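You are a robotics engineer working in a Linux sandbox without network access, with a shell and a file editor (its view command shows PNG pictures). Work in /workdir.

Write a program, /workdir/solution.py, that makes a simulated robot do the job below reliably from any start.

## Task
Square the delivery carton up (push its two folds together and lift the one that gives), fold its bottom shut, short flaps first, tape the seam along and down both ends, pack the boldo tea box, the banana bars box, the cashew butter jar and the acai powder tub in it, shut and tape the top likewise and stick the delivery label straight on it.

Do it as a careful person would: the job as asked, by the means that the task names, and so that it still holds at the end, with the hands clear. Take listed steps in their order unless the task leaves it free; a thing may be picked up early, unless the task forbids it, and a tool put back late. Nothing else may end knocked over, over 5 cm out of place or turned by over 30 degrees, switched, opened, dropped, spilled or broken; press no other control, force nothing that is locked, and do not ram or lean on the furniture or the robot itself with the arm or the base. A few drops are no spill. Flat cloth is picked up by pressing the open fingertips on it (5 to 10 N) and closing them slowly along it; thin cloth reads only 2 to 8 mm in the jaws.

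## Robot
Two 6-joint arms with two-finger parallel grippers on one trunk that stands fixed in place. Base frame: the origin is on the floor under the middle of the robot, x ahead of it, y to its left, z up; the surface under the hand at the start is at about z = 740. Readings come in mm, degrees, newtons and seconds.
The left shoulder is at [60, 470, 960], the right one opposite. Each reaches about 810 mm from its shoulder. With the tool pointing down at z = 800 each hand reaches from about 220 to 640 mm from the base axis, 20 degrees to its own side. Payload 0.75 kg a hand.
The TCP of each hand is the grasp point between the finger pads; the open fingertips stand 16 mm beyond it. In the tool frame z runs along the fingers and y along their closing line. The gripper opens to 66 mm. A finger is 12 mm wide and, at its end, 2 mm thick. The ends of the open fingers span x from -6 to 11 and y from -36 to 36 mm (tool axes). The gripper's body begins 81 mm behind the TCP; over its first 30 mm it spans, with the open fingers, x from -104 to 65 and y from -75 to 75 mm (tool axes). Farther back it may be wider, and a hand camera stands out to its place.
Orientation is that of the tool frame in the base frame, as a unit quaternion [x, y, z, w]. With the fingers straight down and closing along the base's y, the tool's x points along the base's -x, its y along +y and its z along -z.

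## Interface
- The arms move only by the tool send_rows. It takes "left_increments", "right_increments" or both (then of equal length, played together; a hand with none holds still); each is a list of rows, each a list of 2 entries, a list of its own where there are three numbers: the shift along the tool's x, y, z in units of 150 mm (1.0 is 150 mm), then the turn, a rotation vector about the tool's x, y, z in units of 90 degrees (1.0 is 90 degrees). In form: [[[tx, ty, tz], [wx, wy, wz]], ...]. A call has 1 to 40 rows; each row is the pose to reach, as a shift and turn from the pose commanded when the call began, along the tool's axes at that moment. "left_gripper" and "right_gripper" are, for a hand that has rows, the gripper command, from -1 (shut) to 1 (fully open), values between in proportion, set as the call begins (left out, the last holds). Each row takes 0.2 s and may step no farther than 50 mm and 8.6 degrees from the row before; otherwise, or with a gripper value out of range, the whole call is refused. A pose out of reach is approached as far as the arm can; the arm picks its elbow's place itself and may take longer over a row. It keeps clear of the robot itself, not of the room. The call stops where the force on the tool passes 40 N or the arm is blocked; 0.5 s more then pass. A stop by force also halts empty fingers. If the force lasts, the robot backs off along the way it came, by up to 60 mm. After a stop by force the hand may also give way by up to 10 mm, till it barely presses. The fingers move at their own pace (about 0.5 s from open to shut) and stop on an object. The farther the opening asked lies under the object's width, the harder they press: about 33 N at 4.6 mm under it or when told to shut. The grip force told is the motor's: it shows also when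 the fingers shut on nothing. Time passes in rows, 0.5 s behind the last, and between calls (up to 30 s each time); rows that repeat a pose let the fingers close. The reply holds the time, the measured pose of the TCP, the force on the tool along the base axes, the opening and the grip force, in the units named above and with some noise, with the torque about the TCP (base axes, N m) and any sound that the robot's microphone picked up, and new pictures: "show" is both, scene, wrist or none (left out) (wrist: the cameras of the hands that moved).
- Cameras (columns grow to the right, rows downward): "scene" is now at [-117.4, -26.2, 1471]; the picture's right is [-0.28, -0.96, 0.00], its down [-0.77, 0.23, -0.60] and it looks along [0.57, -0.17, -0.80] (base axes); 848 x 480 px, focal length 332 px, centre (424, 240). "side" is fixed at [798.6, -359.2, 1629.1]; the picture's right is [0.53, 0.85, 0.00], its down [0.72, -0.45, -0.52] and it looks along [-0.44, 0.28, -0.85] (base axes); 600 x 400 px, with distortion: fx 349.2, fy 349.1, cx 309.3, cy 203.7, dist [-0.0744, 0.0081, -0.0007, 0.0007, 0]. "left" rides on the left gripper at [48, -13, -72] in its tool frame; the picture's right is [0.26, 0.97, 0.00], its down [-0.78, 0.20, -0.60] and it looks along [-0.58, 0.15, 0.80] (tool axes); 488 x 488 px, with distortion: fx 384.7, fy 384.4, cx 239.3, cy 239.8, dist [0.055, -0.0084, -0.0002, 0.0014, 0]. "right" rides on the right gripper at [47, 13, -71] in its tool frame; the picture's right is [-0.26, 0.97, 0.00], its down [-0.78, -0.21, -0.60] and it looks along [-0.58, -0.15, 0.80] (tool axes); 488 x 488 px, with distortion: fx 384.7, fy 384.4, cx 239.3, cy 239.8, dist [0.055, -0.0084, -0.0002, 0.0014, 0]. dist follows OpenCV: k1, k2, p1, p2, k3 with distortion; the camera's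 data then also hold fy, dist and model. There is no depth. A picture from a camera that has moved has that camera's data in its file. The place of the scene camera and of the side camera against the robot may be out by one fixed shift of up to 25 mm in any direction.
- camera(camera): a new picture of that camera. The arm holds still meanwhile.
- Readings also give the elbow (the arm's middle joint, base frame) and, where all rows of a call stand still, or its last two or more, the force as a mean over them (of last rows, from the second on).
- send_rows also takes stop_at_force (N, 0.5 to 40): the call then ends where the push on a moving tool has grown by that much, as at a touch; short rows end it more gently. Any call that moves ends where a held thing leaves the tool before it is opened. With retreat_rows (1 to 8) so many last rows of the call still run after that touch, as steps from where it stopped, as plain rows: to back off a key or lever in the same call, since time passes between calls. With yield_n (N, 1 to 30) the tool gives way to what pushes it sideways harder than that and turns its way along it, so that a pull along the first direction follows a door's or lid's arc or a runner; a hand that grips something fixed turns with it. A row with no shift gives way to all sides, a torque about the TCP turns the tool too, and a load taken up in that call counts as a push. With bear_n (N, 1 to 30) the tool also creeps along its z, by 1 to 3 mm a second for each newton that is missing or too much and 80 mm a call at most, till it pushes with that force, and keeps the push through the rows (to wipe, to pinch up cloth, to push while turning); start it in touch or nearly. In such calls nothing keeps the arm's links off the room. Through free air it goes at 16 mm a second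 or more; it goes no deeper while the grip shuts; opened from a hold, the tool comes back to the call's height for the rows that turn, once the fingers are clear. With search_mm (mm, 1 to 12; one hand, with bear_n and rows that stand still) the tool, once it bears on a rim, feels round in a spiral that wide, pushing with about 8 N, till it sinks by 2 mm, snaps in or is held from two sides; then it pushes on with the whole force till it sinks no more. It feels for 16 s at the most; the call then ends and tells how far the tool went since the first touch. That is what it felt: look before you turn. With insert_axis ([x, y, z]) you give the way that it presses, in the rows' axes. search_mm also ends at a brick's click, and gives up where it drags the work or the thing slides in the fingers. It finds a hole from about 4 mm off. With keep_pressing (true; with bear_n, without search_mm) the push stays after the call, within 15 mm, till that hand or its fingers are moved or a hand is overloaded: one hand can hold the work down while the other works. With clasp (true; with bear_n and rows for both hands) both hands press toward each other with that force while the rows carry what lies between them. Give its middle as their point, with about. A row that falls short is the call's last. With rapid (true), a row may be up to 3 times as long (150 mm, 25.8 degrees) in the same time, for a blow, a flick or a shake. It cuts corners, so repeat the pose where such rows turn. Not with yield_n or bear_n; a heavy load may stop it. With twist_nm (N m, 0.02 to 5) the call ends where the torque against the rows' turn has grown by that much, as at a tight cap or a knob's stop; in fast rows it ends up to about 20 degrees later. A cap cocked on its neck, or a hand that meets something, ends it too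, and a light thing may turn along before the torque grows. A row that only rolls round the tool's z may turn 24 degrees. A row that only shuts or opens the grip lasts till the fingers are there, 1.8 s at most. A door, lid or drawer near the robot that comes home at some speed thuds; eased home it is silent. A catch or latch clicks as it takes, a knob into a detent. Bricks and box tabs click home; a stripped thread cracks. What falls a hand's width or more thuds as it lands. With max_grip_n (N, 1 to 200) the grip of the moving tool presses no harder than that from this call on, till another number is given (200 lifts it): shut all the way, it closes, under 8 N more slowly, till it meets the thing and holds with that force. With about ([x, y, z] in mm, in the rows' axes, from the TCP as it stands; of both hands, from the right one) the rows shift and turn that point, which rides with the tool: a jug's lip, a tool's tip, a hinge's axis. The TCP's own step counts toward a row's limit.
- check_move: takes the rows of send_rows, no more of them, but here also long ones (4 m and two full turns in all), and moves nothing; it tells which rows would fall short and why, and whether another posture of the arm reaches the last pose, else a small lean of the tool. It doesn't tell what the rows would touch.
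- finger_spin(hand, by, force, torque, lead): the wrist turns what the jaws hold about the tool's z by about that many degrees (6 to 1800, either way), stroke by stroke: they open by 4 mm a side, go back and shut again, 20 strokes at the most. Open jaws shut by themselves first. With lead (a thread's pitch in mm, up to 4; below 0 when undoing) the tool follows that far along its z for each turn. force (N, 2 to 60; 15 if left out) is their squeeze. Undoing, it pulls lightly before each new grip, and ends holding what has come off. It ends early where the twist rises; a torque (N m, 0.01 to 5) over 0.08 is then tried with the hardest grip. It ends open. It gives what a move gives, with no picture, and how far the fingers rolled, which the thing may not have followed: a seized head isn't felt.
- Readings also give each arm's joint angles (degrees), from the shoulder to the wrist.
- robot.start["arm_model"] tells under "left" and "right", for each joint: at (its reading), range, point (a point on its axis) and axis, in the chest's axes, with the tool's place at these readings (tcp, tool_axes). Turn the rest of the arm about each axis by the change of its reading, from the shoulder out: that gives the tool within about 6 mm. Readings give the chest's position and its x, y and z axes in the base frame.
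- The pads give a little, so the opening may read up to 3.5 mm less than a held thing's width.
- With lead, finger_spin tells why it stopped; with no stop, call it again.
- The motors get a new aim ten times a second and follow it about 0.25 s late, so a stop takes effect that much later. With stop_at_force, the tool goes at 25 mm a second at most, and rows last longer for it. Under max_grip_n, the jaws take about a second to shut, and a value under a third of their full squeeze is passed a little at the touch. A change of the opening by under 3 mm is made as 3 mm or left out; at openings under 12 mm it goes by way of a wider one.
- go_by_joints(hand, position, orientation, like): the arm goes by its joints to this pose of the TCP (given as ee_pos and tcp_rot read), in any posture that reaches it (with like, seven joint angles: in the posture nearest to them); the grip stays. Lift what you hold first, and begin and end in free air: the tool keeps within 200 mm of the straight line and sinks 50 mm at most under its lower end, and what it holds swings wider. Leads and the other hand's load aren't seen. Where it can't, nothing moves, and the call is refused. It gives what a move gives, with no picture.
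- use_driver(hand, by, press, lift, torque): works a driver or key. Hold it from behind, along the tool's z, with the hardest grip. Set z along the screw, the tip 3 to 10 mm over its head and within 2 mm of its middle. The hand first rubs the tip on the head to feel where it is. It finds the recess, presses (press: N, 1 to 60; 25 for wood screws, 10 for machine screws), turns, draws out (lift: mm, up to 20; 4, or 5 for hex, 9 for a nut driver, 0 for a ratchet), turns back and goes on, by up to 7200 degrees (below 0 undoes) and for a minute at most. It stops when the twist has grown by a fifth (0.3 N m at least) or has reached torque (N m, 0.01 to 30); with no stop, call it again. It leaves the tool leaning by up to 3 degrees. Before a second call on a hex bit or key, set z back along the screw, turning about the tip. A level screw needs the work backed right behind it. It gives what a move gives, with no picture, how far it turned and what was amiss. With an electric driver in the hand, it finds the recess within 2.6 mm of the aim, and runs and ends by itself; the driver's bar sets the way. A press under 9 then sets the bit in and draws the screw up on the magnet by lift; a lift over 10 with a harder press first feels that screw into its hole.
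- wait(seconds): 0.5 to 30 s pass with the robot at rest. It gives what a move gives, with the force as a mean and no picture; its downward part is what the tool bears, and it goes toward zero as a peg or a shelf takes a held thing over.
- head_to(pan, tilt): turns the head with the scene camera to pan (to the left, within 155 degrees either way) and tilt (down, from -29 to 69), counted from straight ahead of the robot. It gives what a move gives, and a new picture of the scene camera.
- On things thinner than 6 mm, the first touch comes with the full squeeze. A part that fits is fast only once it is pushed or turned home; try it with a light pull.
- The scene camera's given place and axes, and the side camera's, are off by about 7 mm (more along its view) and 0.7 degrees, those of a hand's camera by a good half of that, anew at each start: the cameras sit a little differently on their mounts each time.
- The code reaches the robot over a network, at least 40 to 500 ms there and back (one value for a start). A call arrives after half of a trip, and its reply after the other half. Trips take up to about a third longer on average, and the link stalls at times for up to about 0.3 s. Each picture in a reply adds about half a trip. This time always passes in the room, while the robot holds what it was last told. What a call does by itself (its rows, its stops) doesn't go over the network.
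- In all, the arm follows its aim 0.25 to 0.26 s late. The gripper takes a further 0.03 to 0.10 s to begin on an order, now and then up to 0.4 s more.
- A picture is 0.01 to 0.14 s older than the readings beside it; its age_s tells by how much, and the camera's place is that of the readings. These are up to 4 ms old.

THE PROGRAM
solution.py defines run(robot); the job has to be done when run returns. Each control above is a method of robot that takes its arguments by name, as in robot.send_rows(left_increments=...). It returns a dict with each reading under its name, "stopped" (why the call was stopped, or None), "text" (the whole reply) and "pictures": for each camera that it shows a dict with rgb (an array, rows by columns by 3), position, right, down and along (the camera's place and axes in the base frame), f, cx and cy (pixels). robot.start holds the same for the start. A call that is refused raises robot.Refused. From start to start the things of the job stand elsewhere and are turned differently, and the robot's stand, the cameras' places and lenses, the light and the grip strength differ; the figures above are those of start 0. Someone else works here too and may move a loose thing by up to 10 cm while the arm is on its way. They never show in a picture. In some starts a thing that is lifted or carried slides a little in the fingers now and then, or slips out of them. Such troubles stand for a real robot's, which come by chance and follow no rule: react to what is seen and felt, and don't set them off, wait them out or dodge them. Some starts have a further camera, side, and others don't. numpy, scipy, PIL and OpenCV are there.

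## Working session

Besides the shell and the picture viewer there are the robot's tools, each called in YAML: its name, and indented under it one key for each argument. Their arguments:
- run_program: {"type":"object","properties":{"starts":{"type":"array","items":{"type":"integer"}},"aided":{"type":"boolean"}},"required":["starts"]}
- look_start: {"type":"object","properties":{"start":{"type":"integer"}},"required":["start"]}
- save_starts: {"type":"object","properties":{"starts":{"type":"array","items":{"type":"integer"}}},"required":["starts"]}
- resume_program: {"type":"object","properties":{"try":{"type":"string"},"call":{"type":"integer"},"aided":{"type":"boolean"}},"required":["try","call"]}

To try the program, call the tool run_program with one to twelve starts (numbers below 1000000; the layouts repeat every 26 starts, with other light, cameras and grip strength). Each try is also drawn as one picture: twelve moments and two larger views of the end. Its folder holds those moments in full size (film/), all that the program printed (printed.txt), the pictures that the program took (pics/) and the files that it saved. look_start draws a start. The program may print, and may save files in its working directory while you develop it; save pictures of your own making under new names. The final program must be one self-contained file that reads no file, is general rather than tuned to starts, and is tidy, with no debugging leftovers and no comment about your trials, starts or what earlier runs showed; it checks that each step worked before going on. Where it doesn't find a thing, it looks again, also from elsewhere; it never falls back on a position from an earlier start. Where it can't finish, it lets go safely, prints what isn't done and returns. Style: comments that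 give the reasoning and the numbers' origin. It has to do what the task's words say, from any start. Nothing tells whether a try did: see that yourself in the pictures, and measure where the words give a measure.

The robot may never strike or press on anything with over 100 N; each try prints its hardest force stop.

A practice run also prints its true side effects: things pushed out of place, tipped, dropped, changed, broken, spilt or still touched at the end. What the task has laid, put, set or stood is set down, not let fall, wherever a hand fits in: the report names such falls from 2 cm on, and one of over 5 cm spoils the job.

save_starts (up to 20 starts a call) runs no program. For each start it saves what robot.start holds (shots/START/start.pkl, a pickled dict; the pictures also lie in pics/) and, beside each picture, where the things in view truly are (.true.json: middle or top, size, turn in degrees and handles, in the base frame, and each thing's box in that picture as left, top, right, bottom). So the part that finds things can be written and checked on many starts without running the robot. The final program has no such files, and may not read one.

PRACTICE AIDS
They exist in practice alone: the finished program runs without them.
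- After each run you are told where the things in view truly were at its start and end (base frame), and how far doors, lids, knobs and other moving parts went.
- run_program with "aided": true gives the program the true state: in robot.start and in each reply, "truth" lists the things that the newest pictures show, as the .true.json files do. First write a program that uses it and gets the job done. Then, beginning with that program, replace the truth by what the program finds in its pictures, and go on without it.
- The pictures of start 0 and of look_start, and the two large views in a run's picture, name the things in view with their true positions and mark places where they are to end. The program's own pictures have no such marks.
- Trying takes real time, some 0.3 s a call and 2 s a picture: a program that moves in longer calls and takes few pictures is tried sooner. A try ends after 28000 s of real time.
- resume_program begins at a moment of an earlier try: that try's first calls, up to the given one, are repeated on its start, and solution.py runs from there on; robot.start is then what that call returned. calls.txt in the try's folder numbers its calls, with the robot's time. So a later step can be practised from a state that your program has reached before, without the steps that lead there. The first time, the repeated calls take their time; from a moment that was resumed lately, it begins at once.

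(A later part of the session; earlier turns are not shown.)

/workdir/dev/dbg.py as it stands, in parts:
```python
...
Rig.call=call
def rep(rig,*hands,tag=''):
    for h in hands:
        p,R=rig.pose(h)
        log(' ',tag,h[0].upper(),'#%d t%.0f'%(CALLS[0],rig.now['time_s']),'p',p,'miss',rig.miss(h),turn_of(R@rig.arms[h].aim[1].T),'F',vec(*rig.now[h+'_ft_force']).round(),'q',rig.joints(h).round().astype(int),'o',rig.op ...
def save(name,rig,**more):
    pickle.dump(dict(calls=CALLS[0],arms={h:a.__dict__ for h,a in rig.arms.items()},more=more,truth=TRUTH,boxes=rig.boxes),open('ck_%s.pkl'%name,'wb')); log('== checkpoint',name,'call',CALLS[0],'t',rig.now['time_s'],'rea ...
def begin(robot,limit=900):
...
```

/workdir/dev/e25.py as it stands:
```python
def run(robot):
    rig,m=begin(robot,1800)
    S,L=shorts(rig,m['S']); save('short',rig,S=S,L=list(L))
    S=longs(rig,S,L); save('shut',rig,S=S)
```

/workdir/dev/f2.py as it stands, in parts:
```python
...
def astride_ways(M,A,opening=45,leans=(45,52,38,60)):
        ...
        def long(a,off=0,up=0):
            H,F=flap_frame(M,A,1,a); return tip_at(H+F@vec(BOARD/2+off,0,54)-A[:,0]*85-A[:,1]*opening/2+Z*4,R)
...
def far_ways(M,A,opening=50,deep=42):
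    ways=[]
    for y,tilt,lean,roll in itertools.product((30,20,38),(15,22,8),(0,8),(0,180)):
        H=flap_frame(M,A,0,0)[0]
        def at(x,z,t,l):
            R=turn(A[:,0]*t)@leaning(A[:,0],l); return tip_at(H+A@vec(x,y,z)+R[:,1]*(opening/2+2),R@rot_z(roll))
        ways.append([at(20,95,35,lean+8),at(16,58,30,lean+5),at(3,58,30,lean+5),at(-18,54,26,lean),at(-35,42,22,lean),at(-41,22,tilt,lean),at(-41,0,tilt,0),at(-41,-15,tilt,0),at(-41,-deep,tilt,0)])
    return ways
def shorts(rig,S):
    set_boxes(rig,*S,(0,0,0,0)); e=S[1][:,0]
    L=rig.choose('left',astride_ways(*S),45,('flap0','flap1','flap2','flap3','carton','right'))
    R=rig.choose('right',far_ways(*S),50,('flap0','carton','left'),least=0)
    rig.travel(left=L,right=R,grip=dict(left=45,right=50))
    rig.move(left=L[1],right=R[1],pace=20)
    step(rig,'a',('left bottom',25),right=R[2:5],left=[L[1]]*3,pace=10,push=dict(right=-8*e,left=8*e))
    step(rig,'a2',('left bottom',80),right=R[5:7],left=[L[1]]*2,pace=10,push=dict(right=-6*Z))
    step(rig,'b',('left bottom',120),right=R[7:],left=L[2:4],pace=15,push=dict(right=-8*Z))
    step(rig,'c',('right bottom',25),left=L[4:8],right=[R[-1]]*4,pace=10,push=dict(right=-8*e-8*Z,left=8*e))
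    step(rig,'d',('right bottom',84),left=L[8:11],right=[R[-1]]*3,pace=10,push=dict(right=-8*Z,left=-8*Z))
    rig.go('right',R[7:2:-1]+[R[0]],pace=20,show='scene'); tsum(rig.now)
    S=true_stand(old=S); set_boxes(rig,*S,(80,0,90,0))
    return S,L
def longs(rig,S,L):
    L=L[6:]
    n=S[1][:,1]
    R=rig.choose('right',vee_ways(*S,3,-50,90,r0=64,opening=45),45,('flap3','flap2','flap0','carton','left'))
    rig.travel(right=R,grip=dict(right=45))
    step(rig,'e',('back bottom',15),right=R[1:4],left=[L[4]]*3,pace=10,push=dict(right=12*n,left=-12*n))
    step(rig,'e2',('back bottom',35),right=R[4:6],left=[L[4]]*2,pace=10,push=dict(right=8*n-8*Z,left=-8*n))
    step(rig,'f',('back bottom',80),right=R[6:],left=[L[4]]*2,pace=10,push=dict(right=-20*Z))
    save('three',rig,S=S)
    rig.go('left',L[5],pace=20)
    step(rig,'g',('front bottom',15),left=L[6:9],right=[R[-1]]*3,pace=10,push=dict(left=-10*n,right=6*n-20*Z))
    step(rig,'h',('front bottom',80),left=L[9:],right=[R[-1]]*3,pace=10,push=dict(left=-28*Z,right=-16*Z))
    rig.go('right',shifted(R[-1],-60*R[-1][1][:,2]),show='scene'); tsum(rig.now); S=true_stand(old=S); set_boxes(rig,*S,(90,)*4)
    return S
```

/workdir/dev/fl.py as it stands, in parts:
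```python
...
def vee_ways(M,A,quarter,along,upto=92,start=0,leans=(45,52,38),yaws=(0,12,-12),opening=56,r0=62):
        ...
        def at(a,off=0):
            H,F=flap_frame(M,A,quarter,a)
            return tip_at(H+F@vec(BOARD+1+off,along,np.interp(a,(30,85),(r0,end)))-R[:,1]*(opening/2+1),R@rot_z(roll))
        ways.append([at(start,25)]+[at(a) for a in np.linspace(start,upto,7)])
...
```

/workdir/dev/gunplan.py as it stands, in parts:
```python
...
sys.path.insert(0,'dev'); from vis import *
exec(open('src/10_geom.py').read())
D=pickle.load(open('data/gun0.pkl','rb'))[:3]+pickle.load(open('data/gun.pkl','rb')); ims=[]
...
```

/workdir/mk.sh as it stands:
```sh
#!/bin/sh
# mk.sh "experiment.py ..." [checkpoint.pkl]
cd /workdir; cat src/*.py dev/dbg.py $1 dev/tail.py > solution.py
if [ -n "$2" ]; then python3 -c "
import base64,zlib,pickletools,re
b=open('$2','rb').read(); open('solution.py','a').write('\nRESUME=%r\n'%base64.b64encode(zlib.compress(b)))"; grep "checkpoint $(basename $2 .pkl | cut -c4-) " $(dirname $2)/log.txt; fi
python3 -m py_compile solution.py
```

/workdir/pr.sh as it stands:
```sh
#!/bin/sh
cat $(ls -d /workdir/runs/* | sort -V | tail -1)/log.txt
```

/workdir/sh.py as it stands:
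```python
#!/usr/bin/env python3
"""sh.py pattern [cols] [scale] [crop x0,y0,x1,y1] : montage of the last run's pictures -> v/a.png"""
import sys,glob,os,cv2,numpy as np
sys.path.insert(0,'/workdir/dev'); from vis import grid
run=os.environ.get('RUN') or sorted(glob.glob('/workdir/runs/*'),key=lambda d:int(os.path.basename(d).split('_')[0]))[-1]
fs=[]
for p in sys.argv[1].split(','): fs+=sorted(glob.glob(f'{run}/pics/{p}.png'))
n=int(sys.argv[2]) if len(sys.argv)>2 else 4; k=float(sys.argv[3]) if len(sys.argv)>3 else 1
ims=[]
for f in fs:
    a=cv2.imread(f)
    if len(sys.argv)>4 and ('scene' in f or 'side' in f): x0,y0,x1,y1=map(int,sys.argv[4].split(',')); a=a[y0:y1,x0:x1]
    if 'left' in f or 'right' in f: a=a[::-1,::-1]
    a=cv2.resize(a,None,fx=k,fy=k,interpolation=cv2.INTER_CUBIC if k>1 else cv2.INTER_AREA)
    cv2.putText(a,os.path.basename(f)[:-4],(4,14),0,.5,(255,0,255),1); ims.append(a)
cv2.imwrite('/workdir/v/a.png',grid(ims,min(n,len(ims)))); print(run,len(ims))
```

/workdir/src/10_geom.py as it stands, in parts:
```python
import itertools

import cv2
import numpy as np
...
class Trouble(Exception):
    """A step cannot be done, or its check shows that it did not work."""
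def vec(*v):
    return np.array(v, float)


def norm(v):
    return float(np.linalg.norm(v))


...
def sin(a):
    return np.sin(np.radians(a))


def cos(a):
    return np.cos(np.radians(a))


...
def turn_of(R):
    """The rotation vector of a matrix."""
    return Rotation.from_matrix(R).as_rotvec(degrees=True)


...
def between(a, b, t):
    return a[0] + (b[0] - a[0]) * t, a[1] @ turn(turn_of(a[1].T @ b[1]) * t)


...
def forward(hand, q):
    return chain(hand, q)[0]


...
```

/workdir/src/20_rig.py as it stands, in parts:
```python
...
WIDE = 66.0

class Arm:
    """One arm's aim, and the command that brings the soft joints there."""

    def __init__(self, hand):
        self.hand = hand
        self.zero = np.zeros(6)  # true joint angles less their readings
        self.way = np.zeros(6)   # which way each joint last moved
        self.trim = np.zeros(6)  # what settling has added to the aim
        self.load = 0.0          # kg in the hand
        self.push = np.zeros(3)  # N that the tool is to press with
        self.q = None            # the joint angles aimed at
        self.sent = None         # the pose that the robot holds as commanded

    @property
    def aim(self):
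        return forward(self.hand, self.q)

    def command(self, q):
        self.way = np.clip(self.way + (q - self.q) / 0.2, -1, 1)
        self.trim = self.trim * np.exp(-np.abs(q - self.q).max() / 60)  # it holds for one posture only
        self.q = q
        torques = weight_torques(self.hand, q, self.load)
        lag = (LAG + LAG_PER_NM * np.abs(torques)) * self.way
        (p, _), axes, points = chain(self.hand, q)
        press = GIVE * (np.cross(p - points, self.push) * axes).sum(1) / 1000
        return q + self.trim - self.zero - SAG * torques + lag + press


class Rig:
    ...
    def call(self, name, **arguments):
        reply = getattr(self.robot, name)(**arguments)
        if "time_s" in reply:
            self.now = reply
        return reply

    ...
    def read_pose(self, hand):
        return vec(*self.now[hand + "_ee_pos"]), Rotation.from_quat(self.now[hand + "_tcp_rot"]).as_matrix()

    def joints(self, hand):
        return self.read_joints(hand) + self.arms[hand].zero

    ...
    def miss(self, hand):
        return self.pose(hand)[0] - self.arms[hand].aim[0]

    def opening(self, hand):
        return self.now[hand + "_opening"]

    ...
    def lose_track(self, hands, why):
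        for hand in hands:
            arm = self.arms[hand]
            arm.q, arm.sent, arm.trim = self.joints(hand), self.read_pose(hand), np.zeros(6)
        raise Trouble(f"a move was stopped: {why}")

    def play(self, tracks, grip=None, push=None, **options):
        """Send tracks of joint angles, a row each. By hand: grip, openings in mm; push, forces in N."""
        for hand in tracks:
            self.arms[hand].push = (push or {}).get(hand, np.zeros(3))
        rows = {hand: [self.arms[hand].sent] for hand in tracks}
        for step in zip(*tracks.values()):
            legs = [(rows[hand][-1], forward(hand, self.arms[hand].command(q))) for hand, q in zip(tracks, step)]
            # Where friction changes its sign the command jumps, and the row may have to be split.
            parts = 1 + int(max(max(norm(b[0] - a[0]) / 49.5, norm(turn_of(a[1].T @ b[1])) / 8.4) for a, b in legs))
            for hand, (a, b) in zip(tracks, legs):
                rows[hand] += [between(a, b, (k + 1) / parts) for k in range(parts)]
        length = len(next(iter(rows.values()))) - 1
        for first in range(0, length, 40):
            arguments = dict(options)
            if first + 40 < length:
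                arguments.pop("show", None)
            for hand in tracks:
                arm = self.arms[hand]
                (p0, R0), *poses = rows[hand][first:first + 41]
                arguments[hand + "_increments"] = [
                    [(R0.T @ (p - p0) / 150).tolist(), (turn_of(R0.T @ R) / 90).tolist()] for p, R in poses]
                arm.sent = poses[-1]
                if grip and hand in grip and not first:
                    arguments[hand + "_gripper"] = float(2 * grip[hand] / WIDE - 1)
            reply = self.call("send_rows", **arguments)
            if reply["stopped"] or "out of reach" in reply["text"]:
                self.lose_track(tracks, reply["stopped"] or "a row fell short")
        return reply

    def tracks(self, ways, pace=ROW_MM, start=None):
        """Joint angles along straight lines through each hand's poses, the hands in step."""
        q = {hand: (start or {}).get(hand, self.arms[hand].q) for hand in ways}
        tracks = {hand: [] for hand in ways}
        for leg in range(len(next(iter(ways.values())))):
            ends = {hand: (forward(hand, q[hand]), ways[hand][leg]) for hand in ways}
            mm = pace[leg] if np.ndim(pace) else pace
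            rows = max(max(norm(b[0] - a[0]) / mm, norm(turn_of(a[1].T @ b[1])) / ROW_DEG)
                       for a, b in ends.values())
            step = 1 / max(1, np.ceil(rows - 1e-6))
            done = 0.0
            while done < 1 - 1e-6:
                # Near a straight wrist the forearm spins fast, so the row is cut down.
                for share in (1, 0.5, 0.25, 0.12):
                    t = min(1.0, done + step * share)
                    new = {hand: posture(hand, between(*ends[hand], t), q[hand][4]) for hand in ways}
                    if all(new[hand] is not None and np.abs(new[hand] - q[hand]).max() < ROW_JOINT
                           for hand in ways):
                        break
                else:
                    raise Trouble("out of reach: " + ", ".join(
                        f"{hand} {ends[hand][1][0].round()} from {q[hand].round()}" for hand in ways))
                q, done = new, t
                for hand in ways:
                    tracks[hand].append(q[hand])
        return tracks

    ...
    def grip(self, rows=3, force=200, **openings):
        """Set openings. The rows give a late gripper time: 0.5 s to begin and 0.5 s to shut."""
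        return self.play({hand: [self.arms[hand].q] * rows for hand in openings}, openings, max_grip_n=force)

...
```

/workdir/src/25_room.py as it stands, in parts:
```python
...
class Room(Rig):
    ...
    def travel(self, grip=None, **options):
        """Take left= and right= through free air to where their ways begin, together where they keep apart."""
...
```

```bash
cd /workdir; python3 - <<'E'
s=open('src/20_rig.py').read()
a=s.index("        rows = {hand: [self.arms[hand].sent] for hand in tracks}"); b=s.index("    def tracks(self")
s=s[:a]+'''        rows = [[forward(hand, self.arms[hand].command(q)) for hand, q in zip(tracks, step)]
                for step in zip(*tracks.values())]
        for _ in range(len(rows) // 20 + 8):
            rows = split_rows([self.arms[hand].sent for hand in tracks], rows)
            arguments = {key: value for key, value in options.items() if key != "show" or len(rows) <= 40}
            for hand, poses in zip(tracks, zip(*rows[:40])):
                p0, R0 = self.arms[hand].sent
                arguments[hand + "_increments"] = [
                    [(R0.T @ (p - p0) / 150).tolist(), (turn_of(R0.T @ R) / 90).tolist()] for p, R in poses]
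                if grip and hand in grip:
                    arguments[hand + "_gripper"] = float(2 * grip[hand] / WIDE - 1)
            try:
                reply, done = self.call("send_rows", **arguments), 40
            except self.robot.Refused as why:
                for hand in tracks:
                    self.arms[hand].q = self.joints(hand)
                raise Trouble(f"a move was refused: {why}")
            for hand, pose in zip(tracks, rows[:40][-1]):
                self.arms[hand].sent = self.read_pose(hand) if reply["stopped"] else pose
            # A board that touches both open fingers counts as held, and the call ends when it leaves one.
            loss = re.search(r"row (\\d+) \\((\\w+) hand\\): the held thing left", reply["stopped"] or "")
            if loss and not self.arms[loss[2]].load:
                done = max(0, int(loss[1]) - 2)
            elif reply["stopped"] or "out of reach" in reply["text"]:
                self.lose_track(tracks, reply["stopped"] or "a row fell short")
            rows = rows[done:]
            if not rows:
                return reply
        self.lose_track(tracks, "something keeps catching in the fingers")

'''+s[b:]
s=s.replace('''class Arm:''','''def split_rows(start, rows):
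    """Rows, each a pose for every hand, with more put in where a step is too long."""
    split = [start]
    for row in rows:
        legs = list(zip(split[-1], row))
        parts = 1 + int(max(max(norm(b[0] - a[0]) / 49.5, norm(turn_of(a[1].T @ b[1])) / 8.4) for a, b in legs))
        split += [[between(a, b, (k + 1) / parts) for a, b in legs] for k in range(parts)]
    return split[1:]


class Arm:''')
open('src/20_rig.py','w').write(s)
s=open('src/10_geom.py').read().replace("import itertools\n","import itertools\nimport re\n"); open('src/10_geom.py','w').write(s)
s=open('dev/f2.py').read().replace("deep=42","deep=33").replace("push=dict(right=-8*e-8*Z,left=8*e)","push=dict(right=-3*e,left=8*e)").replace("push=dict(right=-8*Z,left=-8*Z)","push=dict(left=-8*Z)").replace("pace=15,push=dict(right=-8*Z)","pace=15"); open('dev/f2.py','w').write(s)
E
./mk.sh "dev/fl.py dev/f2.py dev/e25.py" runs/040_start0/ck_flipped.pkl; ./dry.py | tail -1
```

```text
== checkpoint flipped call 37 t 94.2 real 183
```

resume_program:
  try: "040_start0"
  call: 37
  aided: true

```text
start 0: the program ran to its end; ended at 116 s after 9 calls; force stops 0; side effects: ord carton left is still touched; ord carton left bottom is still touched; ord carton right bottom is still touched; picture: runs/042_start0/film.png
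truly, at the start (base frame, mm): boldo tea box middle [259.0, 185.0, 770.0], turned 67.0 degrees; delivery carton inside top [339.0, -188.0, 818.0], turned -92.0 degrees; banana bars box middle [415.0, 50.0, 761.0], turned -15.0 degrees; cashew butter jar middle [389.0, 217.0, 773.0], turned 52.0 degrees; acai powder tub middle [558.0, -55.0, 777.0], turned 93.0 degrees; delivery label middle [535.0, 95.0, 815.0], turned -87.0 degrees; label feeder middle [561.0, 96.0, 777.0], turned -87.0 degrees; delivery carton back wall middle [379.0, -339.0, 751.0], turned to 178.0 degrees (shut 90.0, open 0.0); delivery carton back top flap middle [467.0, -342.0, 751.0], turned to 0.0 degrees (shut 90.0, open 0.0); delivery carton back bottom flap middle [290.0, -336.0, 751.0], turned to 0.0 degrees (shut 90.0, open 0.0); delivery carton left bottom flap middle [300.0, -152.0, 748.0], turned to 0.0 degrees (shut 90.0, open 0.0); delivery carton left wall middle [385.0, -154.0, 748.0], turned to 2.0 degrees (shut 90.0, open 0.0); delivery carton front top flap middle [472.0, -193.0, 742.0], turned to 0.0 degrees (shut 90.0, open 0.0); delivery carton front bottom flap middle [295.0, -187.0, 742.0], turned to 0.0 degrees (shut 90.0, open 0.0); delivery carton left top flap middle [470.0, -157.0, 748.0], turned to 0.0 degrees (shut 90.0, open 0.0); leaflet middle [736.0, -259.0, 873.0], turned -87.0 degrees
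truly, at the end (base frame, mm): delivery carton middle [486.0, -61.0, 871.0], turned 160.0 degrees; boldo tea box middle [259.0, 185.0, 770.0], turned 67.0 degrees; delivery carton inside top [462.0, -134.0, 916.0], turned 160.0 degrees; banana bars box middle [428.0, 299.0, 761.0], turned -15.0 degrees; cashew butter jar middle [389.0, 217.0, 773.0], turned 52.0 degrees; acai powder tub middle [600.0, -35.0, 777.0], turned 92.0 degrees; delivery label middle [535.0, 95.0, 815.0], turned -87.0 degrees; delivery carton left bottom flap middle [534.0, -158.0, 892.0], turned to 125.3 degrees (shut 90.0, open 0.0); delivery carton left wall middle [561.0, -169.0, 866.0], turned to 86.9 degrees (shut 90.0, open 0.0); delivery carton right bottom flap middle [367.0, -101.0, 958.0], turned to 21.1 degrees (shut 90.0, open 0.0); delivery carton right wall middle [351.0, -94.0, 876.0], turned to 86.9 degrees (shut 90.0, open 0.0); delivery carton front bottom flap middle [489.0, -62.0, 960.0], turned to 0.0 degrees (shut 90.0, open 0.0); delivery carton left top flap middle [558.0, -168.0, 781.0], turned to -0.0 degrees (shut 90.0, open 0.0); delivery carton back wall middle [427.0, -203.0, 871.0], turned to 93.1 degrees (shut 90.0, open 0.0); delivery carton back bottom flap middle [430.0, -205.0, 960.0], turned to -1.4 degrees (shut 90.0, open 0.0); delivery carton front top flap middle [482.0, -59.0, 782.0], turned to 0.3 degrees (shut 90.0, open 0.0)
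truly, parts that move: delivery carton back wall turns from 90 (shut) to 0 (open) degrees: 178 at the start, 91 to 178 on the way, 93.1 at the end; delivery carton back top flap turns from 90 (shut) to 0 (open) degrees: 0 at the start, 0 to 0 on the way, 0 at the end; delivery carton back bottom flap turns from 90 (shut) to 0 (open) degrees: 0 at the start, -1.4 to 0 on the way, -1.4 at the end; delivery carton left bottom flap turns from 90 (shut) to 0 (open) degrees: 0 at the start, 0 to 127.8 on the way, 125.3 at the end; delivery carton left wall turns from 90 (shut) to 0 (open) degrees: 2 at the start, 2 to 89 on the way, 86.9 at the end; delivery carton front top flap turns from 90 (shut) to 0 (open) degrees: 0 at the start, 0 to 2.5 on the way, 0.3 at the end; delivery carton front bottom flap turns from 90 (shut) to 0 (open) degrees: 0 at the start, 0 to 0 on the way, 0 at the end; delivery carton left top flap turns from 90 (shut) to 0 (open) degrees: 0 at the start, 0 to 0 on the way, -0 at the end
```

```bash
cd /workdir; ./pr.sh | tail -n +7 | cut -c1-110
```

```text
  b L #45 t113 p [331.7 -13.2 983. ] miss [-0.4  1.3  0.2] [-0.  0.  0.] F [  5. -13.  -1.] q [ 72  23  84 -46
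  b R #45 t113 p [ 544.1 -129.9  901.1] miss [1.5 0.  5.1] [ 0.4 -0.1 -0.4] F [3. 3. 7.] q [ 32  44  54  10  7
  TRUE  in[448, -122, 911] y161 C[473, -50, 866] y161 tilt90 W=88 B:l127,r0,f0,b-1 T:l0,r?,f2,b? 
  c L #46 t116 p [375.4 -36.5 968.4] miss [-6.9 -4.4  3.2] [-0.5 -0.1 -1.1] F [-10.  11.   3.] q [ 68  30  75 
  c R #46 t116 p [ 548.  -135.5  899.4] miss [ 5.3 -5.6  3.4] [ 0.3 -0.3 -1. ] F [5. 0. 5.] q [ 31  44  54  10
  TRUE  in[462, -134, 916] y160 C[486, -61, 871] y160 tilt90 W=86 B:l125,r20,f0,b-1 T:l0,r?,f0,b? 
<run_path>.Trouble: stop c
  File "solution.py", line 831, in run
  File "solution.py", line 826, in run
  File "solution.py", line 805, in shorts
  File "solution.py", line 754, in step

END calls 46 real 50
```

```bash
cd /workdir; python3 - <<'E'
s=open('dev/f2.py').read().replace("deep=33","deep=39").replace("at(-41,-15,tilt,0),at(-41,-deep","at(-43,-15,tilt,0),at(-47,-deep").replace("push=dict(right=-3*e,left=8*e)","push=dict(right=-7*e,left=11*e)").replace("('right bottom',25)","('right bottom',15)"); open('dev/f2.py','w').write(s)
s=open('dev/dbg.py').read().replace("""'p',p,'miss',rig.miss(h),turn_of(R@rig.arms[h].aim[1].T),'F',vec(*rig.now[h+'_ft_force']).round(),'q',rig.joints(h).round().astype(int),'o',rig.opening(h))""","""'miss',I(rig.miss(h)),'F',I(rig.now[h+'_ft_force']),'o',rig.opening(h))""").replace("def rep(","def I(v): return str(np.round(v).astype(int).tolist()).replace(' ','')\ndef rep("); open('dev/dbg.py','w').write(s)
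E
./mk.sh "dev/fl.py dev/f2.py dev/e25.py" runs/040_start0/ck_flipped.pkl; ./dry.py | tail -3
```

```text
== checkpoint flipped call 37 t 94.2 real 183
== checkpoint shut call 56 t 42.800000000000004 real 1
END calls 56 real 1
```

resume_program:
  try: "040_start0"
  call: 37
  aided: true

```text
start 0: the program ran to its end; ended at 128 s after 14 calls; force stops 0; side effects: ord carton is still touched; ord carton back bottom is still touched; ord carton front bottom is still touched; picture: runs/043_start0/film.png
truly, at the start (base frame, mm): boldo tea box middle [259.0, 185.0, 770.0], turned 67.0 degrees; delivery carton inside top [339.0, -188.0, 818.0], turned -92.0 degrees; banana bars box middle [415.0, 50.0, 761.0], turned -15.0 degrees; cashew butter jar middle [389.0, 217.0, 773.0], turned 52.0 degrees; acai powder tub middle [558.0, -55.0, 777.0], turned 93.0 degrees; delivery label middle [535.0, 95.0, 815.0], turned -87.0 degrees; label feeder middle [561.0, 96.0, 777.0], turned -87.0 degrees; delivery carton back wall middle [379.0, -339.0, 751.0], turned to 178.0 degrees (shut 90.0, open 0.0); delivery carton back top flap middle [467.0, -342.0, 751.0], turned to 0.0 degrees (shut 90.0, open 0.0); delivery carton back bottom flap middle [290.0, -336.0, 751.0], turned to 0.0 degrees (shut 90.0, open 0.0); delivery carton left bottom flap middle [300.0, -152.0, 748.0], turned to 0.0 degrees (shut 90.0, open 0.0); delivery carton left wall middle [385.0, -154.0, 748.0], turned to 2.0 degrees (shut 90.0, open 0.0); delivery carton front top flap middle [472.0, -193.0, 742.0], turned to 0.0 degrees (shut 90.0, open 0.0); delivery carton front bottom flap middle [295.0, -187.0, 742.0], turned to 0.0 degrees (shut 90.0, open 0.0);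 delivery carton left top flap middle [470.0, -157.0, 748.0], turned to 0.0 degrees (shut 90.0, open 0.0); leaflet middle [736.0, -259.0, 873.0], turned -87.0 degrees
truly, at the end (base frame, mm): delivery carton middle [474.0, -32.0, 865.0], turned 170.0 degrees; boldo tea box middle [259.0, 185.0, 770.0], turned 67.0 degrees; delivery carton inside top [461.0, -107.0, 911.0], turned 170.0 degrees; banana bars box middle [428.0, 299.0, 761.0], turned -15.0 degrees; cashew butter jar middle [389.0, 217.0, 773.0], turned 52.0 degrees; acai powder tub middle [600.0, -35.0, 777.0], turned 92.0 degrees; delivery label middle [535.0, 95.0, 815.0], turned -87.0 degrees; delivery carton right bottom flap middle [385.0, -95.0, 915.0], turned to 87.5 degrees (shut 90.0, open 0.0); delivery carton back bottom flap middle [445.0, -167.0, 954.0], turned to 20.8 degrees (shut 90.0, open 0.0); delivery carton front bottom flap middle [474.0, -31.0, 954.0], turned to 0.0 degrees (shut 90.0, open 0.0); delivery carton back wall middle [442.0, -182.0, 868.0], turned to 92.2 degrees (shut 90.0, open 0.0); delivery carton right wall middle [348.0, -88.0, 866.0], turned to 87.8 degrees (shut 90.0, open 0.0); delivery carton left bottom flap middle [532.0, -118.0, 922.0], turned to 76.8 degrees (shut 90.0, open 0.0); delivery carton right top flap middle [347.0, -89.0, 781.0], turned to 0.0 degrees (shut 90.0, open 0.0); delivery carton back top flap middle [442.0, -183.0, 779.0], turned to 1.4 degrees (shut 90.0, open 0.0); delivery carton front top flap middle [472.0, -42.0, 777.0], turned to 12.3 degrees (shut 90.0, open 0.0)
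truly, parts that move: delivery carton back wall turns from 90 (shut) to 0 (open) degrees: 178 at the start, 91 to 178 on the way, 92.2 at the end; delivery carton back top flap turns from 90 (shut) to 0 (open) degrees: 0 at the start, 0 to 1.4 on the way, 1.4 at the end; delivery carton back bottom flap turns from 90 (shut) to 0 (open) degrees: 0 at the start, -1.5 to 20.8 on the way, 20.8 at the end; delivery carton left bottom flap turns from 90 (shut) to 0 (open) degrees: 0 at the start, 0 to 131.9 on the way, 76.8 at the end; delivery carton left wall turns from 90 (shut) to 0 (open) degrees: 2 at the start, 2 to 89 on the way, 87.4 at the end; delivery carton front top flap turns from 90 (shut) to 0 (open) degrees: 0 at the start, -0.4 to 12.3 on the way, 12.3 at the end; delivery carton front bottom flap turns from 90 (shut) to 0 (open) degrees: 0 at the start, 0 to 0 on the way, 0 at the end; delivery carton left top flap turns from 90 (shut) to 0 (open) degrees: 0 at the start, 0 to 0 on the way, -0 at the end
```

```bash
cd /workdir; ./pr.sh | tail -n +7 | cut -c1-130
```

```text
  b L #45 t114 miss [0,1,1] F [4,-12,-2] o 44.7
  b R #45 t114 miss [0,1,4] F [1,1,8] o 50.4
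  TRUE  in[448, -122, 911] y160 C[474, -50, 866] y160 tilt90 W=87 B:l129,r0,f0,b-1 T:l0,r?,f2,b? 
  c L #46 t116 miss [4,1,5] F [-8,10,2] o 44.8
  c R #46 t116 miss [-4,3,2] F [-2,-4,3] o 49.5
  TRUE  in[446, -124, 911] y162 C[470, -51, 866] y162 tilt90 W=86 B:l131,r42,f0,b-1 T:l0,r?,f1,b? 
  d L #47 t118 miss [9,5,4] F [-1,4,8] o 44.4
  d R #47 t118 miss [-2,2,1] F [-5,-3,4] o 49.0
  TRUE  in[446, -126, 911] y162 C[469, -53, 866] y162 tilt90 W=87 B:l131,r86,f0,b-1 T:l0,r?,f0,b? 
  TRUE  in[448, -128, 911] y163 C[471, -55, 866] y163 tilt90 W=87 B:l76,r88,f0,b-1 T:l?,r0,f0,b? 
== checkpoint short call 48 t 120.9 real 67
  e L #50 t127 miss [-3,-7,4] F [1,6,4] o 45.4
  e R #50 t127 miss [8,-8,4] F [-8,-17,4] o 44.8
  TRUE  in[448, -120, 914] y170 C[460, -46, 866] y170 tilt88 W=87 B:l76,r87,f0,b20 T:l?,r0,f4,b1 
  e2 L #51 t128 miss [10,5,2] F [-1,12,3] o 46.5
  e2 R #51 t128 miss [10,-15,-2] F [0,-13,9] o 44.5
  TRUE  in[461, -107, 911] y170 C[474, -32, 865] y170 tilt89 W=87 B:l76,r87,f0,b20 T:l?,r0,f12,b1 
<run_path>.Trouble: stop e2
  File "solution.py", line 832, in run
  File "solution.py", line 828, in run
  File "solution.py", line 817, in longs
  File "solution.py", line 755, in step

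END calls 51 real 86
```

```bash
cd /workdir
python3 - <<'E'
s=open('dev/f2.py').read().replace("opening=50,deep=39","opening=44,deep=47").replace("at(-35,42,22,lean),at(-41,22,tilt,lean),at(-41,0,tilt,0),at(-43,-15,tilt,0),at(-47,-deep","at(-33,42,22,lean),at(-36,22,tilt,lean),at(-36,0,tilt,0),at(-38,-15,tilt,0),at(-41,-deep").replace("far_ways(*S),50","far_ways(*S),44").replace("right=50","right=44").replace("vee_ways(*S,3,-50","vee_ways(*S,3,-72").replace("right=-7*e,left=11*e","right=-7*e-6*Z,left=11*e").replace("push=dict(left=-8*Z)","push=dict(left=-8*Z,right=-6*Z))\n    rig.call('wait',seconds=4"); open('dev/f2.py','w').write(s)
E
./mk.sh "dev/fl.py dev/f2.py dev/e25.py" runs/040_start0/ck_flipped.pkl; ./dry.py
```

```text
== checkpoint flipped call 37 t 94.2 real 183
  chose left [1] of 8 gap 79 [ 76.  33.  83. -51.  49.  87.]
  chose right [7] of 36 gap 4 [ 27.  29.  63.  13.  52. -43.]
== checkpoint short call 49 t 31.000000000000004 real 1
  chose right [2] of 18 gap 113 [ 22.  -8. 127.  54.  49.  -4.]
== checkpoint three call 53 t 40.2 real 1
== checkpoint shut call 57 t 47.00000000000001 real 1
END calls 57 real 1
```

resume_program:
  try: "040_start0"
  call: 37
  aided: true

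```text
start 0: the program ran to its end; ended at 135 s after 16 calls; force stops 1, the hardest at 40 N; side effects: ord carton back bottom is still touched; ord carton right bottom is still touched; picture: runs/044_start0/film.png
truly, at the start (base frame, mm): boldo tea box middle [259.0, 185.0, 770.0], turned 67.0 degrees; delivery carton inside top [339.0, -188.0, 818.0], turned -92.0 degrees; banana bars box middle [415.0, 50.0, 761.0], turned -15.0 degrees; cashew butter jar middle [389.0, 217.0, 773.0], turned 52.0 degrees; acai powder tub middle [558.0, -55.0, 777.0], turned 93.0 degrees; delivery label middle [535.0, 95.0, 815.0], turned -87.0 degrees; label feeder middle [561.0, 96.0, 777.0], turned -87.0 degrees; delivery carton back wall middle [379.0, -339.0, 751.0], turned to 178.0 degrees (shut 90.0, open 0.0); delivery carton back top flap middle [467.0, -342.0, 751.0], turned to 0.0 degrees (shut 90.0, open 0.0); delivery carton back bottom flap middle [290.0, -336.0, 751.0], turned to 0.0 degrees (shut 90.0, open 0.0); delivery carton left bottom flap middle [300.0, -152.0, 748.0], turned to 0.0 degrees (shut 90.0, open 0.0); delivery carton left wall middle [385.0, -154.0, 748.0], turned to 2.0 degrees (shut 90.0, open 0.0); delivery carton front top flap middle [472.0, -193.0, 742.0], turned to 0.0 degrees (shut 90.0, open 0.0); delivery carton front bottom flap middle [295.0, -187.0, 742.0], turned to 0.0 degrees (shut 90.0, open 0.0); delivery carton left top flap middle [470.0, -157.0, 748.0], turned to 0.0 degrees (shut 90.0, open 0.0); leaflet middle [736.0, -259.0, 873.0], turned -87.0 degrees
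truly, at the end (base frame, mm): delivery carton middle [468.0, -61.0, 866.0], turned 164.0 degrees; boldo tea box middle [259.0, 185.0, 770.0], turned 67.0 degrees; delivery carton inside top [447.0, -135.0, 911.0], turned 164.0 degrees; banana bars box middle [428.0, 299.0, 761.0], turned -15.0 degrees; cashew butter jar middle [389.0, 217.0, 773.0], turned 52.0 degrees; acai powder tub middle [600.0, -35.0, 777.0], turned 92.0 degrees; delivery label middle [535.0, 95.0, 815.0], turned -87.0 degrees; delivery carton right bottom flap middle [373.0, -115.0, 914.0], turned to 89.4 degrees (shut 90.0, open 0.0); delivery carton back bottom flap middle [431.0, -171.0, 922.0], turned to 82.3 degrees (shut 90.0, open 0.0); delivery carton front bottom flap middle [468.0, -61.0, 955.0], turned to 0.0 degrees (shut 90.0, open 0.0); delivery carton right wall middle [337.0, -103.0, 866.0], turned to 88.0 degrees (shut 90.0, open 0.0); delivery carton back wall middle [421.0, -207.0, 866.0], turned to 92.0 degrees (shut 90.0, open 0.0); delivery carton left bottom flap middle [516.0, -153.0, 914.0], turned to 88.9 degrees (shut 90.0, open 0.0); delivery carton right top flap middle [337.0, -103.0, 782.0], turned to 0.0 degrees (shut 90.0, open 0.0); delivery carton front top flap middle [468.0, -63.0, 778.0], turned to 2.9 degrees (shut 90.0, open 0.0); delivery carton back top flap middle [421.0, -207.0, 778.0], turned to 0.7 degrees (shut 90.0, open 0.0)
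truly, parts that move: delivery carton back wall turns from 90 (shut) to 0 (open) degrees: 178 at the start, 91 to 178 on the way, 92 at the end; delivery carton back top flap turns from 90 (shut) to 0 (open) degrees: 0 at the start, -1.7 to 1.4 on the way, 0.7 at the end; delivery carton back bottom flap turns from 90 (shut) to 0 (open) degrees: 0 at the start, -1.5 to 89.1 on the way, 82.3 at the end; delivery carton left bottom flap turns from 90 (shut) to 0 (open) degrees: 0 at the start, 0 to 144 on the way, 88.9 at the end; delivery carton left wall turns from 90 (shut) to 0 (open) degrees: 2 at the start, 2 to 89 on the way, 87.8 at the end; delivery carton front top flap turns from 90 (shut) to 0 (open) degrees: 0 at the start, -1.3 to 4.8 on the way, 2.9 at the end; delivery carton front bottom flap turns from 90 (shut) to 0 (open) degrees: 0 at the start, 0 to 0 on the way, 0 at the end; delivery carton left top flap turns from 90 (shut) to 0 (open) degrees: 0 at the start, 0 to 0 on the way, -0 at the end
```

```bash
cd /workdir; ./pr.sh | tail -n +9 | cut -c1-130
```

```text
  TRUE  in[450, -124, 911] y160 C[475, -51, 866] y160 tilt90 W=88 B:l139,r0,f0,b-1 T:l0,r?,f1,b? 
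  c L #46 t116 miss [4,1,4] F [-8,11,2] o 44.7
  c R #46 t116 miss [-5,1,-3] F [6,0,5] o 43.0
  TRUE  in[445, -129, 913] y163 C[467, -55, 868] y163 tilt90 W=85 B:l143,r44,f0,b-1 T:l0,r?,f0,b? 
  d L #47 t118 miss [1,0,1] F [-2,5,6] o 44.8
  d R #47 t118 miss [-4,-1,-6] F [-2,-2,4] o 43.1
  TRUE  in[444, -130, 911] y163 C[466, -57, 866] y163 tilt90 W=87 B:l144,r91,f0,b-1 T:l0,r?,f-1,b? 
  TRUE  in[450, -132, 911] y163 C[472, -58, 866] y163 tilt90 W=87 B:l85,r92,f0,b-1 T:l?,r0,f-1,b? 
== checkpoint short call 49 t 125.8 real 65
  e L #51 t132 miss [-14,-14,2] F [0,2,2] o 44.9
  e R #51 t132 miss [-1,0,0] F [-9,-11,1] o 44.9
  TRUE  in[446, -136, 912] y164 C[467, -63, 866] y164 tilt90 W=87 B:l85,r88,f0,b32 T:l?,r0,f0,b1 
  e2 L #52 t133 miss [-10,-10,1] F [-3,9,3] o 45.2
  e2 R #52 t133 miss [0,4,18] F [-7,-11,28] o 44.0
  TRUE  in[448, -132, 911] y164 C[469, -58, 866] y164 tilt90 W=87 B:l85,r88,f0,b48 T:l?,r0,f4,b-1 
  ! 53 send_rows ['stops so far: 1, the hardest at 40 N', 'stopped in row 3 (right hand): the force on the tool passed its limit a
<run_path>.Trouble: a move was stopped: stopped in row 3 (right hand): the force on the tool passed its limit at 40 N (the reading
  File "solution.py", line 819, in longs
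  File "solution.py", line 754, in step
  File "solution.py", line 347, in move
  File "solution.py", line 309, in play
  File "solution.py", line 279, in lose_track

END calls 53 real 90
```

```bash
cd /workdir; python3 - <<'E'
s=open('dev/fl.py').read().replace("np.interp(a,(30,85),(r0,end))","min(r0,(end+4.5*cos(a))/max(sin(a),.1))"); open('dev/fl.py','w').write(s)
s=open('dev/f2.py').read().replace("r0=64,opening=45),45","r0=62,opening=52),52").replace("rig.travel(right=R,grip=dict(right=45))","rig.travel(right=R,grip=dict(right=52))").replace("right=12*n,left=-12*n","right=10*n,left=-7*n").replace("right=8*n-8*Z,left=-8*n","right=5*n-8*Z,left=-3*n").replace("push=dict(right=-20*Z))","push=dict(right=-14*Z))").replace("right=6*n-20*Z","right=6*n-14*Z").replace("left=-28*Z,right=-16*Z","left=-16*Z,right=-10*Z").replace("    L=L[6:]\n","    L=astride_ways(*S)[1][6:]\n"); open('dev/f2.py','w').write(s)
open('dev/e25.py','w').write('''def run(robot):
    rig,m=begin(robot,1800)
    S=longs(rig,m['S'],0); save('shut',rig,S=S)
''')
E
./mk.sh "dev/fl.py dev/f2.py dev/e25.py" runs/044_start0/ck_short.pkl; ./dry.py
```

```text
== checkpoint short call 49 t 125.8 real 65
  chose right [0] of 18 gap 116 [ 22. -12. 132.  55.  42.   2.]
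== checkpoint three call 53 t 9.0 real 0
== checkpoint shut call 57 t 15.8 real 0
END calls 57 real 0
```

resume_program:
  try: "044_start0"
  call: 49
  aided: true

```text
start 0: the program ran to its end; ended at 141 s after 8 calls; force stops 0; side effects: ord carton back bottom is still touched; ord carton front bottom is still touched; picture: runs/045_start0/film.png
truly, at the start (base frame, mm): boldo tea box middle [259.0, 185.0, 770.0], turned 67.0 degrees; delivery carton inside top [339.0, -188.0, 818.0], turned -92.0 degrees; banana bars box middle [415.0, 50.0, 761.0], turned -15.0 degrees; cashew butter jar middle [389.0, 217.0, 773.0], turned 52.0 degrees; acai powder tub middle [558.0, -55.0, 777.0], turned 93.0 degrees; delivery label middle [535.0, 95.0, 815.0], turned -87.0 degrees; label feeder middle [561.0, 96.0, 777.0], turned -87.0 degrees; delivery carton back wall middle [379.0, -339.0, 751.0], turned to 178.0 degrees (shut 90.0, open 0.0); delivery carton back top flap middle [467.0, -342.0, 751.0], turned to 0.0 degrees (shut 90.0, open 0.0); delivery carton back bottom flap middle [290.0, -336.0, 751.0], turned to 0.0 degrees (shut 90.0, open 0.0); delivery carton left bottom flap middle [300.0, -152.0, 748.0], turned to 0.0 degrees (shut 90.0, open 0.0); delivery carton left wall middle [385.0, -154.0, 748.0], turned to 2.0 degrees (shut 90.0, open 0.0); delivery carton front top flap middle [472.0, -193.0, 742.0], turned to 0.0 degrees (shut 90.0, open 0.0); delivery carton front bottom flap middle [295.0, -187.0, 742.0], turned to 0.0 degrees (shut 90.0, open 0.0); delivery carton left top flap middle [470.0, -157.0, 748.0], turned to 0.0 degrees (shut 90.0, open 0.0); leaflet middle [736.0, -259.0, 873.0], turned -87.0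 degrees
truly, at the end (base frame, mm): delivery carton middle [471.0, -62.0, 866.0], turned 164.0 degrees; boldo tea box middle [259.0, 185.0, 770.0], turned 67.0 degrees; delivery carton inside top [450.0, -136.0, 911.0], turned 164.0 degrees; banana bars box middle [428.0, 299.0, 761.0], turned -15.0 degrees; cashew butter jar middle [389.0, 217.0, 773.0], turned 52.0 degrees; acai powder tub middle [600.0, -35.0, 777.0], turned 92.0 degrees; delivery label middle [535.0, 95.0, 815.0], turned -87.0 degrees; delivery carton right bottom flap middle [381.0, -116.0, 913.0], turned to 90.0 degrees (shut 90.0, open 0.0); delivery carton right wall middle [344.0, -106.0, 866.0], turned to 91.6 degrees (shut 90.0, open 0.0); delivery carton front bottom flap middle [460.0, -99.0, 918.0], turned to 88.7 degrees (shut 90.0, open 0.0); delivery carton back bottom flap middle [443.0, -174.0, 917.0], turned to 90.3 degrees (shut 90.0, open 0.0); delivery carton back wall middle [433.0, -211.0, 866.0], turned to 88.4 degrees (shut 90.0, open 0.0); delivery carton right top flap middle [344.0, -106.0, 781.0], turned to 0.0 degrees (shut 90.0, open 0.0); delivery carton left bottom flap middle [522.0, -158.0, 913.0], turned to 90.0 degrees (shut 90.0, open 0.0); delivery carton front top flap middle [471.0, -61.0, 778.0], turned to -2.1 degrees (shut 90.0, open 0.0); delivery carton back top flap middle [434.0, -208.0, 778.0], turned to 4.3 degrees (shut 90.0, open 0.0)
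truly, parts that move: delivery carton back wall turns from 90 (shut) to 0 (open) degrees: 178 at the start, 87.6 to 178 on the way, 88.4 at the end; delivery carton back top flap turns from 90 (shut) to 0 (open) degrees: 0 at the start, 0 to 4.3 on the way, 4.3 at the end; delivery carton back bottom flap turns from 90 (shut) to 0 (open) degrees: 0 at the start, -1.5 to 90.3 on the way, 90.3 at the end; delivery carton left bottom flap turns from 90 (shut) to 0 (open) degrees: 0 at the start, 0 to 144 on the way, 90 at the end; delivery carton left wall turns from 90 (shut) to 0 (open) degrees: 2 at the start, 2 to 92.4 on the way, 91.6 at the end; delivery carton front top flap turns from 90 (shut) to 0 (open) degrees: 0 at the start, -2.1 to 5.2 on the way, -2.1 at the end; delivery carton front bottom flap turns from 90 (shut) to 0 (open) degrees: 0 at the start, 0 to 88.7 on the way, 88.7 at the end; delivery carton left top flap turns from 90 (shut) to 0 (open) degrees: 0 at the start, 0 to 0 on the way, -0 at the end
```

```bash
cd /workdir; ./pr.sh | cut -c1-130
```

```text
  e L #51 t132 miss [-3,-2,6] F [-4,16,6] o 45.1
  e R #51 t132 miss [3,-4,2] F [-7,-13,4] o 52.0
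  TRUE  in[451, -132, 912] y165 C[470, -58, 866] y165 tilt89 W=90 B:l85,r81,f0,b25 T:l?,r0,f2,b1 
  e2 L #52 t133 miss [-1,-1,4] F [-3,10,3] o 44.9
  e2 R #52 t133 miss [3,0,5] F [4,-1,11] o 53.6
  TRUE  in[450, -132, 911] y164 C[471, -59, 866] y164 tilt90 W=92 B:l88,r85,f0,b50 T:l?,r0,f5,b0 
  f L #53 t135 miss [-1,-1,2] F [-3,8,2] o 44.8
  f R #53 t135 miss [1,-1,2] F [5,2,12] o 54.3
  TRUE  in[449, -134, 911] y164 C[470, -60, 867] y164 tilt90 W=92 B:l89,r88,f0,b81 T:l?,r0,f3,b2 
== checkpoint three call 53 t 134.6 real 81
  g L #55 t138 miss [1,-1,6] F [-2,19,0] o 45.6
  g R #55 t138 miss [-1,-2,-3] F [3,-3,8] o 52.8
  TRUE  in[451, -132, 911] y164 C[472, -58, 866] y164 tilt90 W=91 B:l89,r89,f42,b89 T:l?,r0,f?,b1 
  h L #56 t140 miss [7,8,1] F [-2,6,17] o 44.9
  h R #56 t140 miss [-1,-4,-4] F [-3,-5,8] o 52.9
  TRUE  in[451, -133, 911] y164 C[471, -59, 866] y164 tilt90 W=91 B:l90,r90,f88,b90 T:l?,r0,f0,b2 
  TRUE  in[450, -136, 911] y164 C[471, -62, 866] y164 tilt90 W=91 B:l90,r90,f88,b90 T:l?,r0,f-2,b4 
== checkpoint shut call 57 t 141.0 real 99
END calls 57 real 99
```

```bash
cd /workdir
cat dev/e10.py; ls dev; grep -l leaflet dev/*.py; ls pics | head; ./sh.py '*scene' 6 1.1 290,40,520,290
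```

```text
def run(robot):
    rig,m=begin(robot)
    G=vec(471,-591,769); u=rot_z(13)@X; w=np.cross(Z,u); R=np.column_stack([-u,w,-Z]); g=G-45*u-18*w
    to(rig,right=(g+100*Z,R),grip=dict(right=45)); rig.settle('right')
    rig.go('right',(g,R),pace=20); rep(rig,'right')
    rig.grip(right=0); rep(rig,'right'); rig.arms['right'].load=.35
    rig.go('right',[(g+20*Z,R),(g+150*Z,R)],pace=[6,20],show='both'); rep(rig,'right'); gtrue(rig)
    T=rot_z(-30)@-X; S=vec(480,-200,752.5+13)
    P=gunpose(S+Z*100,T,75); q=[q for q in postures('right',P) if q[4]>0][0]; log(q)
    rig.glide({'right':q},show='both'); rep(rig,'right'); gtrue(rig)
    view(rig,'left',vec(470,-20,930),S+T*50+Z*20)
    save('gun',rig)
    rig.settle('right')
    for z in(30,10,4,0,-4):
        rig.go('right',gunpose(S+Z*z,T,75),pace=15); rep(rig,'right',tag=z)
    rig.call('camera',camera='left')
    for d in(30,100):
        rig.go('right',gunpose(S-Z*4+T*d,T,75),pace=10,show='scene'); rep(rig,'right',tag=d); gtrue(rig); tsum(rig.now)
    rig.call('camera',camera='left')
    save('laid',rig)
    for h in(110,130,140):
        rig.go('right',gunpose(S+Z*(-3 if h<135 else 17)+T*100,T,h),pace=12,show='scene'); rep(rig,'right',tag=h); gtrue(rig); rig.call('camera',camera='left')
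    rig.go('right',gunpose(S+Z*50+T*120,T,140),pace=12,show='scene'); rep(rig,'right'); gtrue(rig); tsum(rig.now); rig.call('camera',camera='left')
ba.py
base.py
clasp.py
dbg.py
e1.py
e10.py
e11.py
e12.py
e13.py
e14.py
e15.py
e16.py
e17.py
e18.py
e19.py
e2.py
e20.py
e21.py
e22.py
e23.py
e24.py
e25.py
e3.py
e4.py
e5.py
e6.py
e7.py
e8.py
e9.py
ed.py
f2.py
fit.py
fit2.py
fit3.py
fl.py
gunplan.py
hand.py
kin.py
lay.py
lib0.py
sfm.py
sq.py
tail.py
vis.py
dev/e19.py
/workdir/runs/045_start0 7
```

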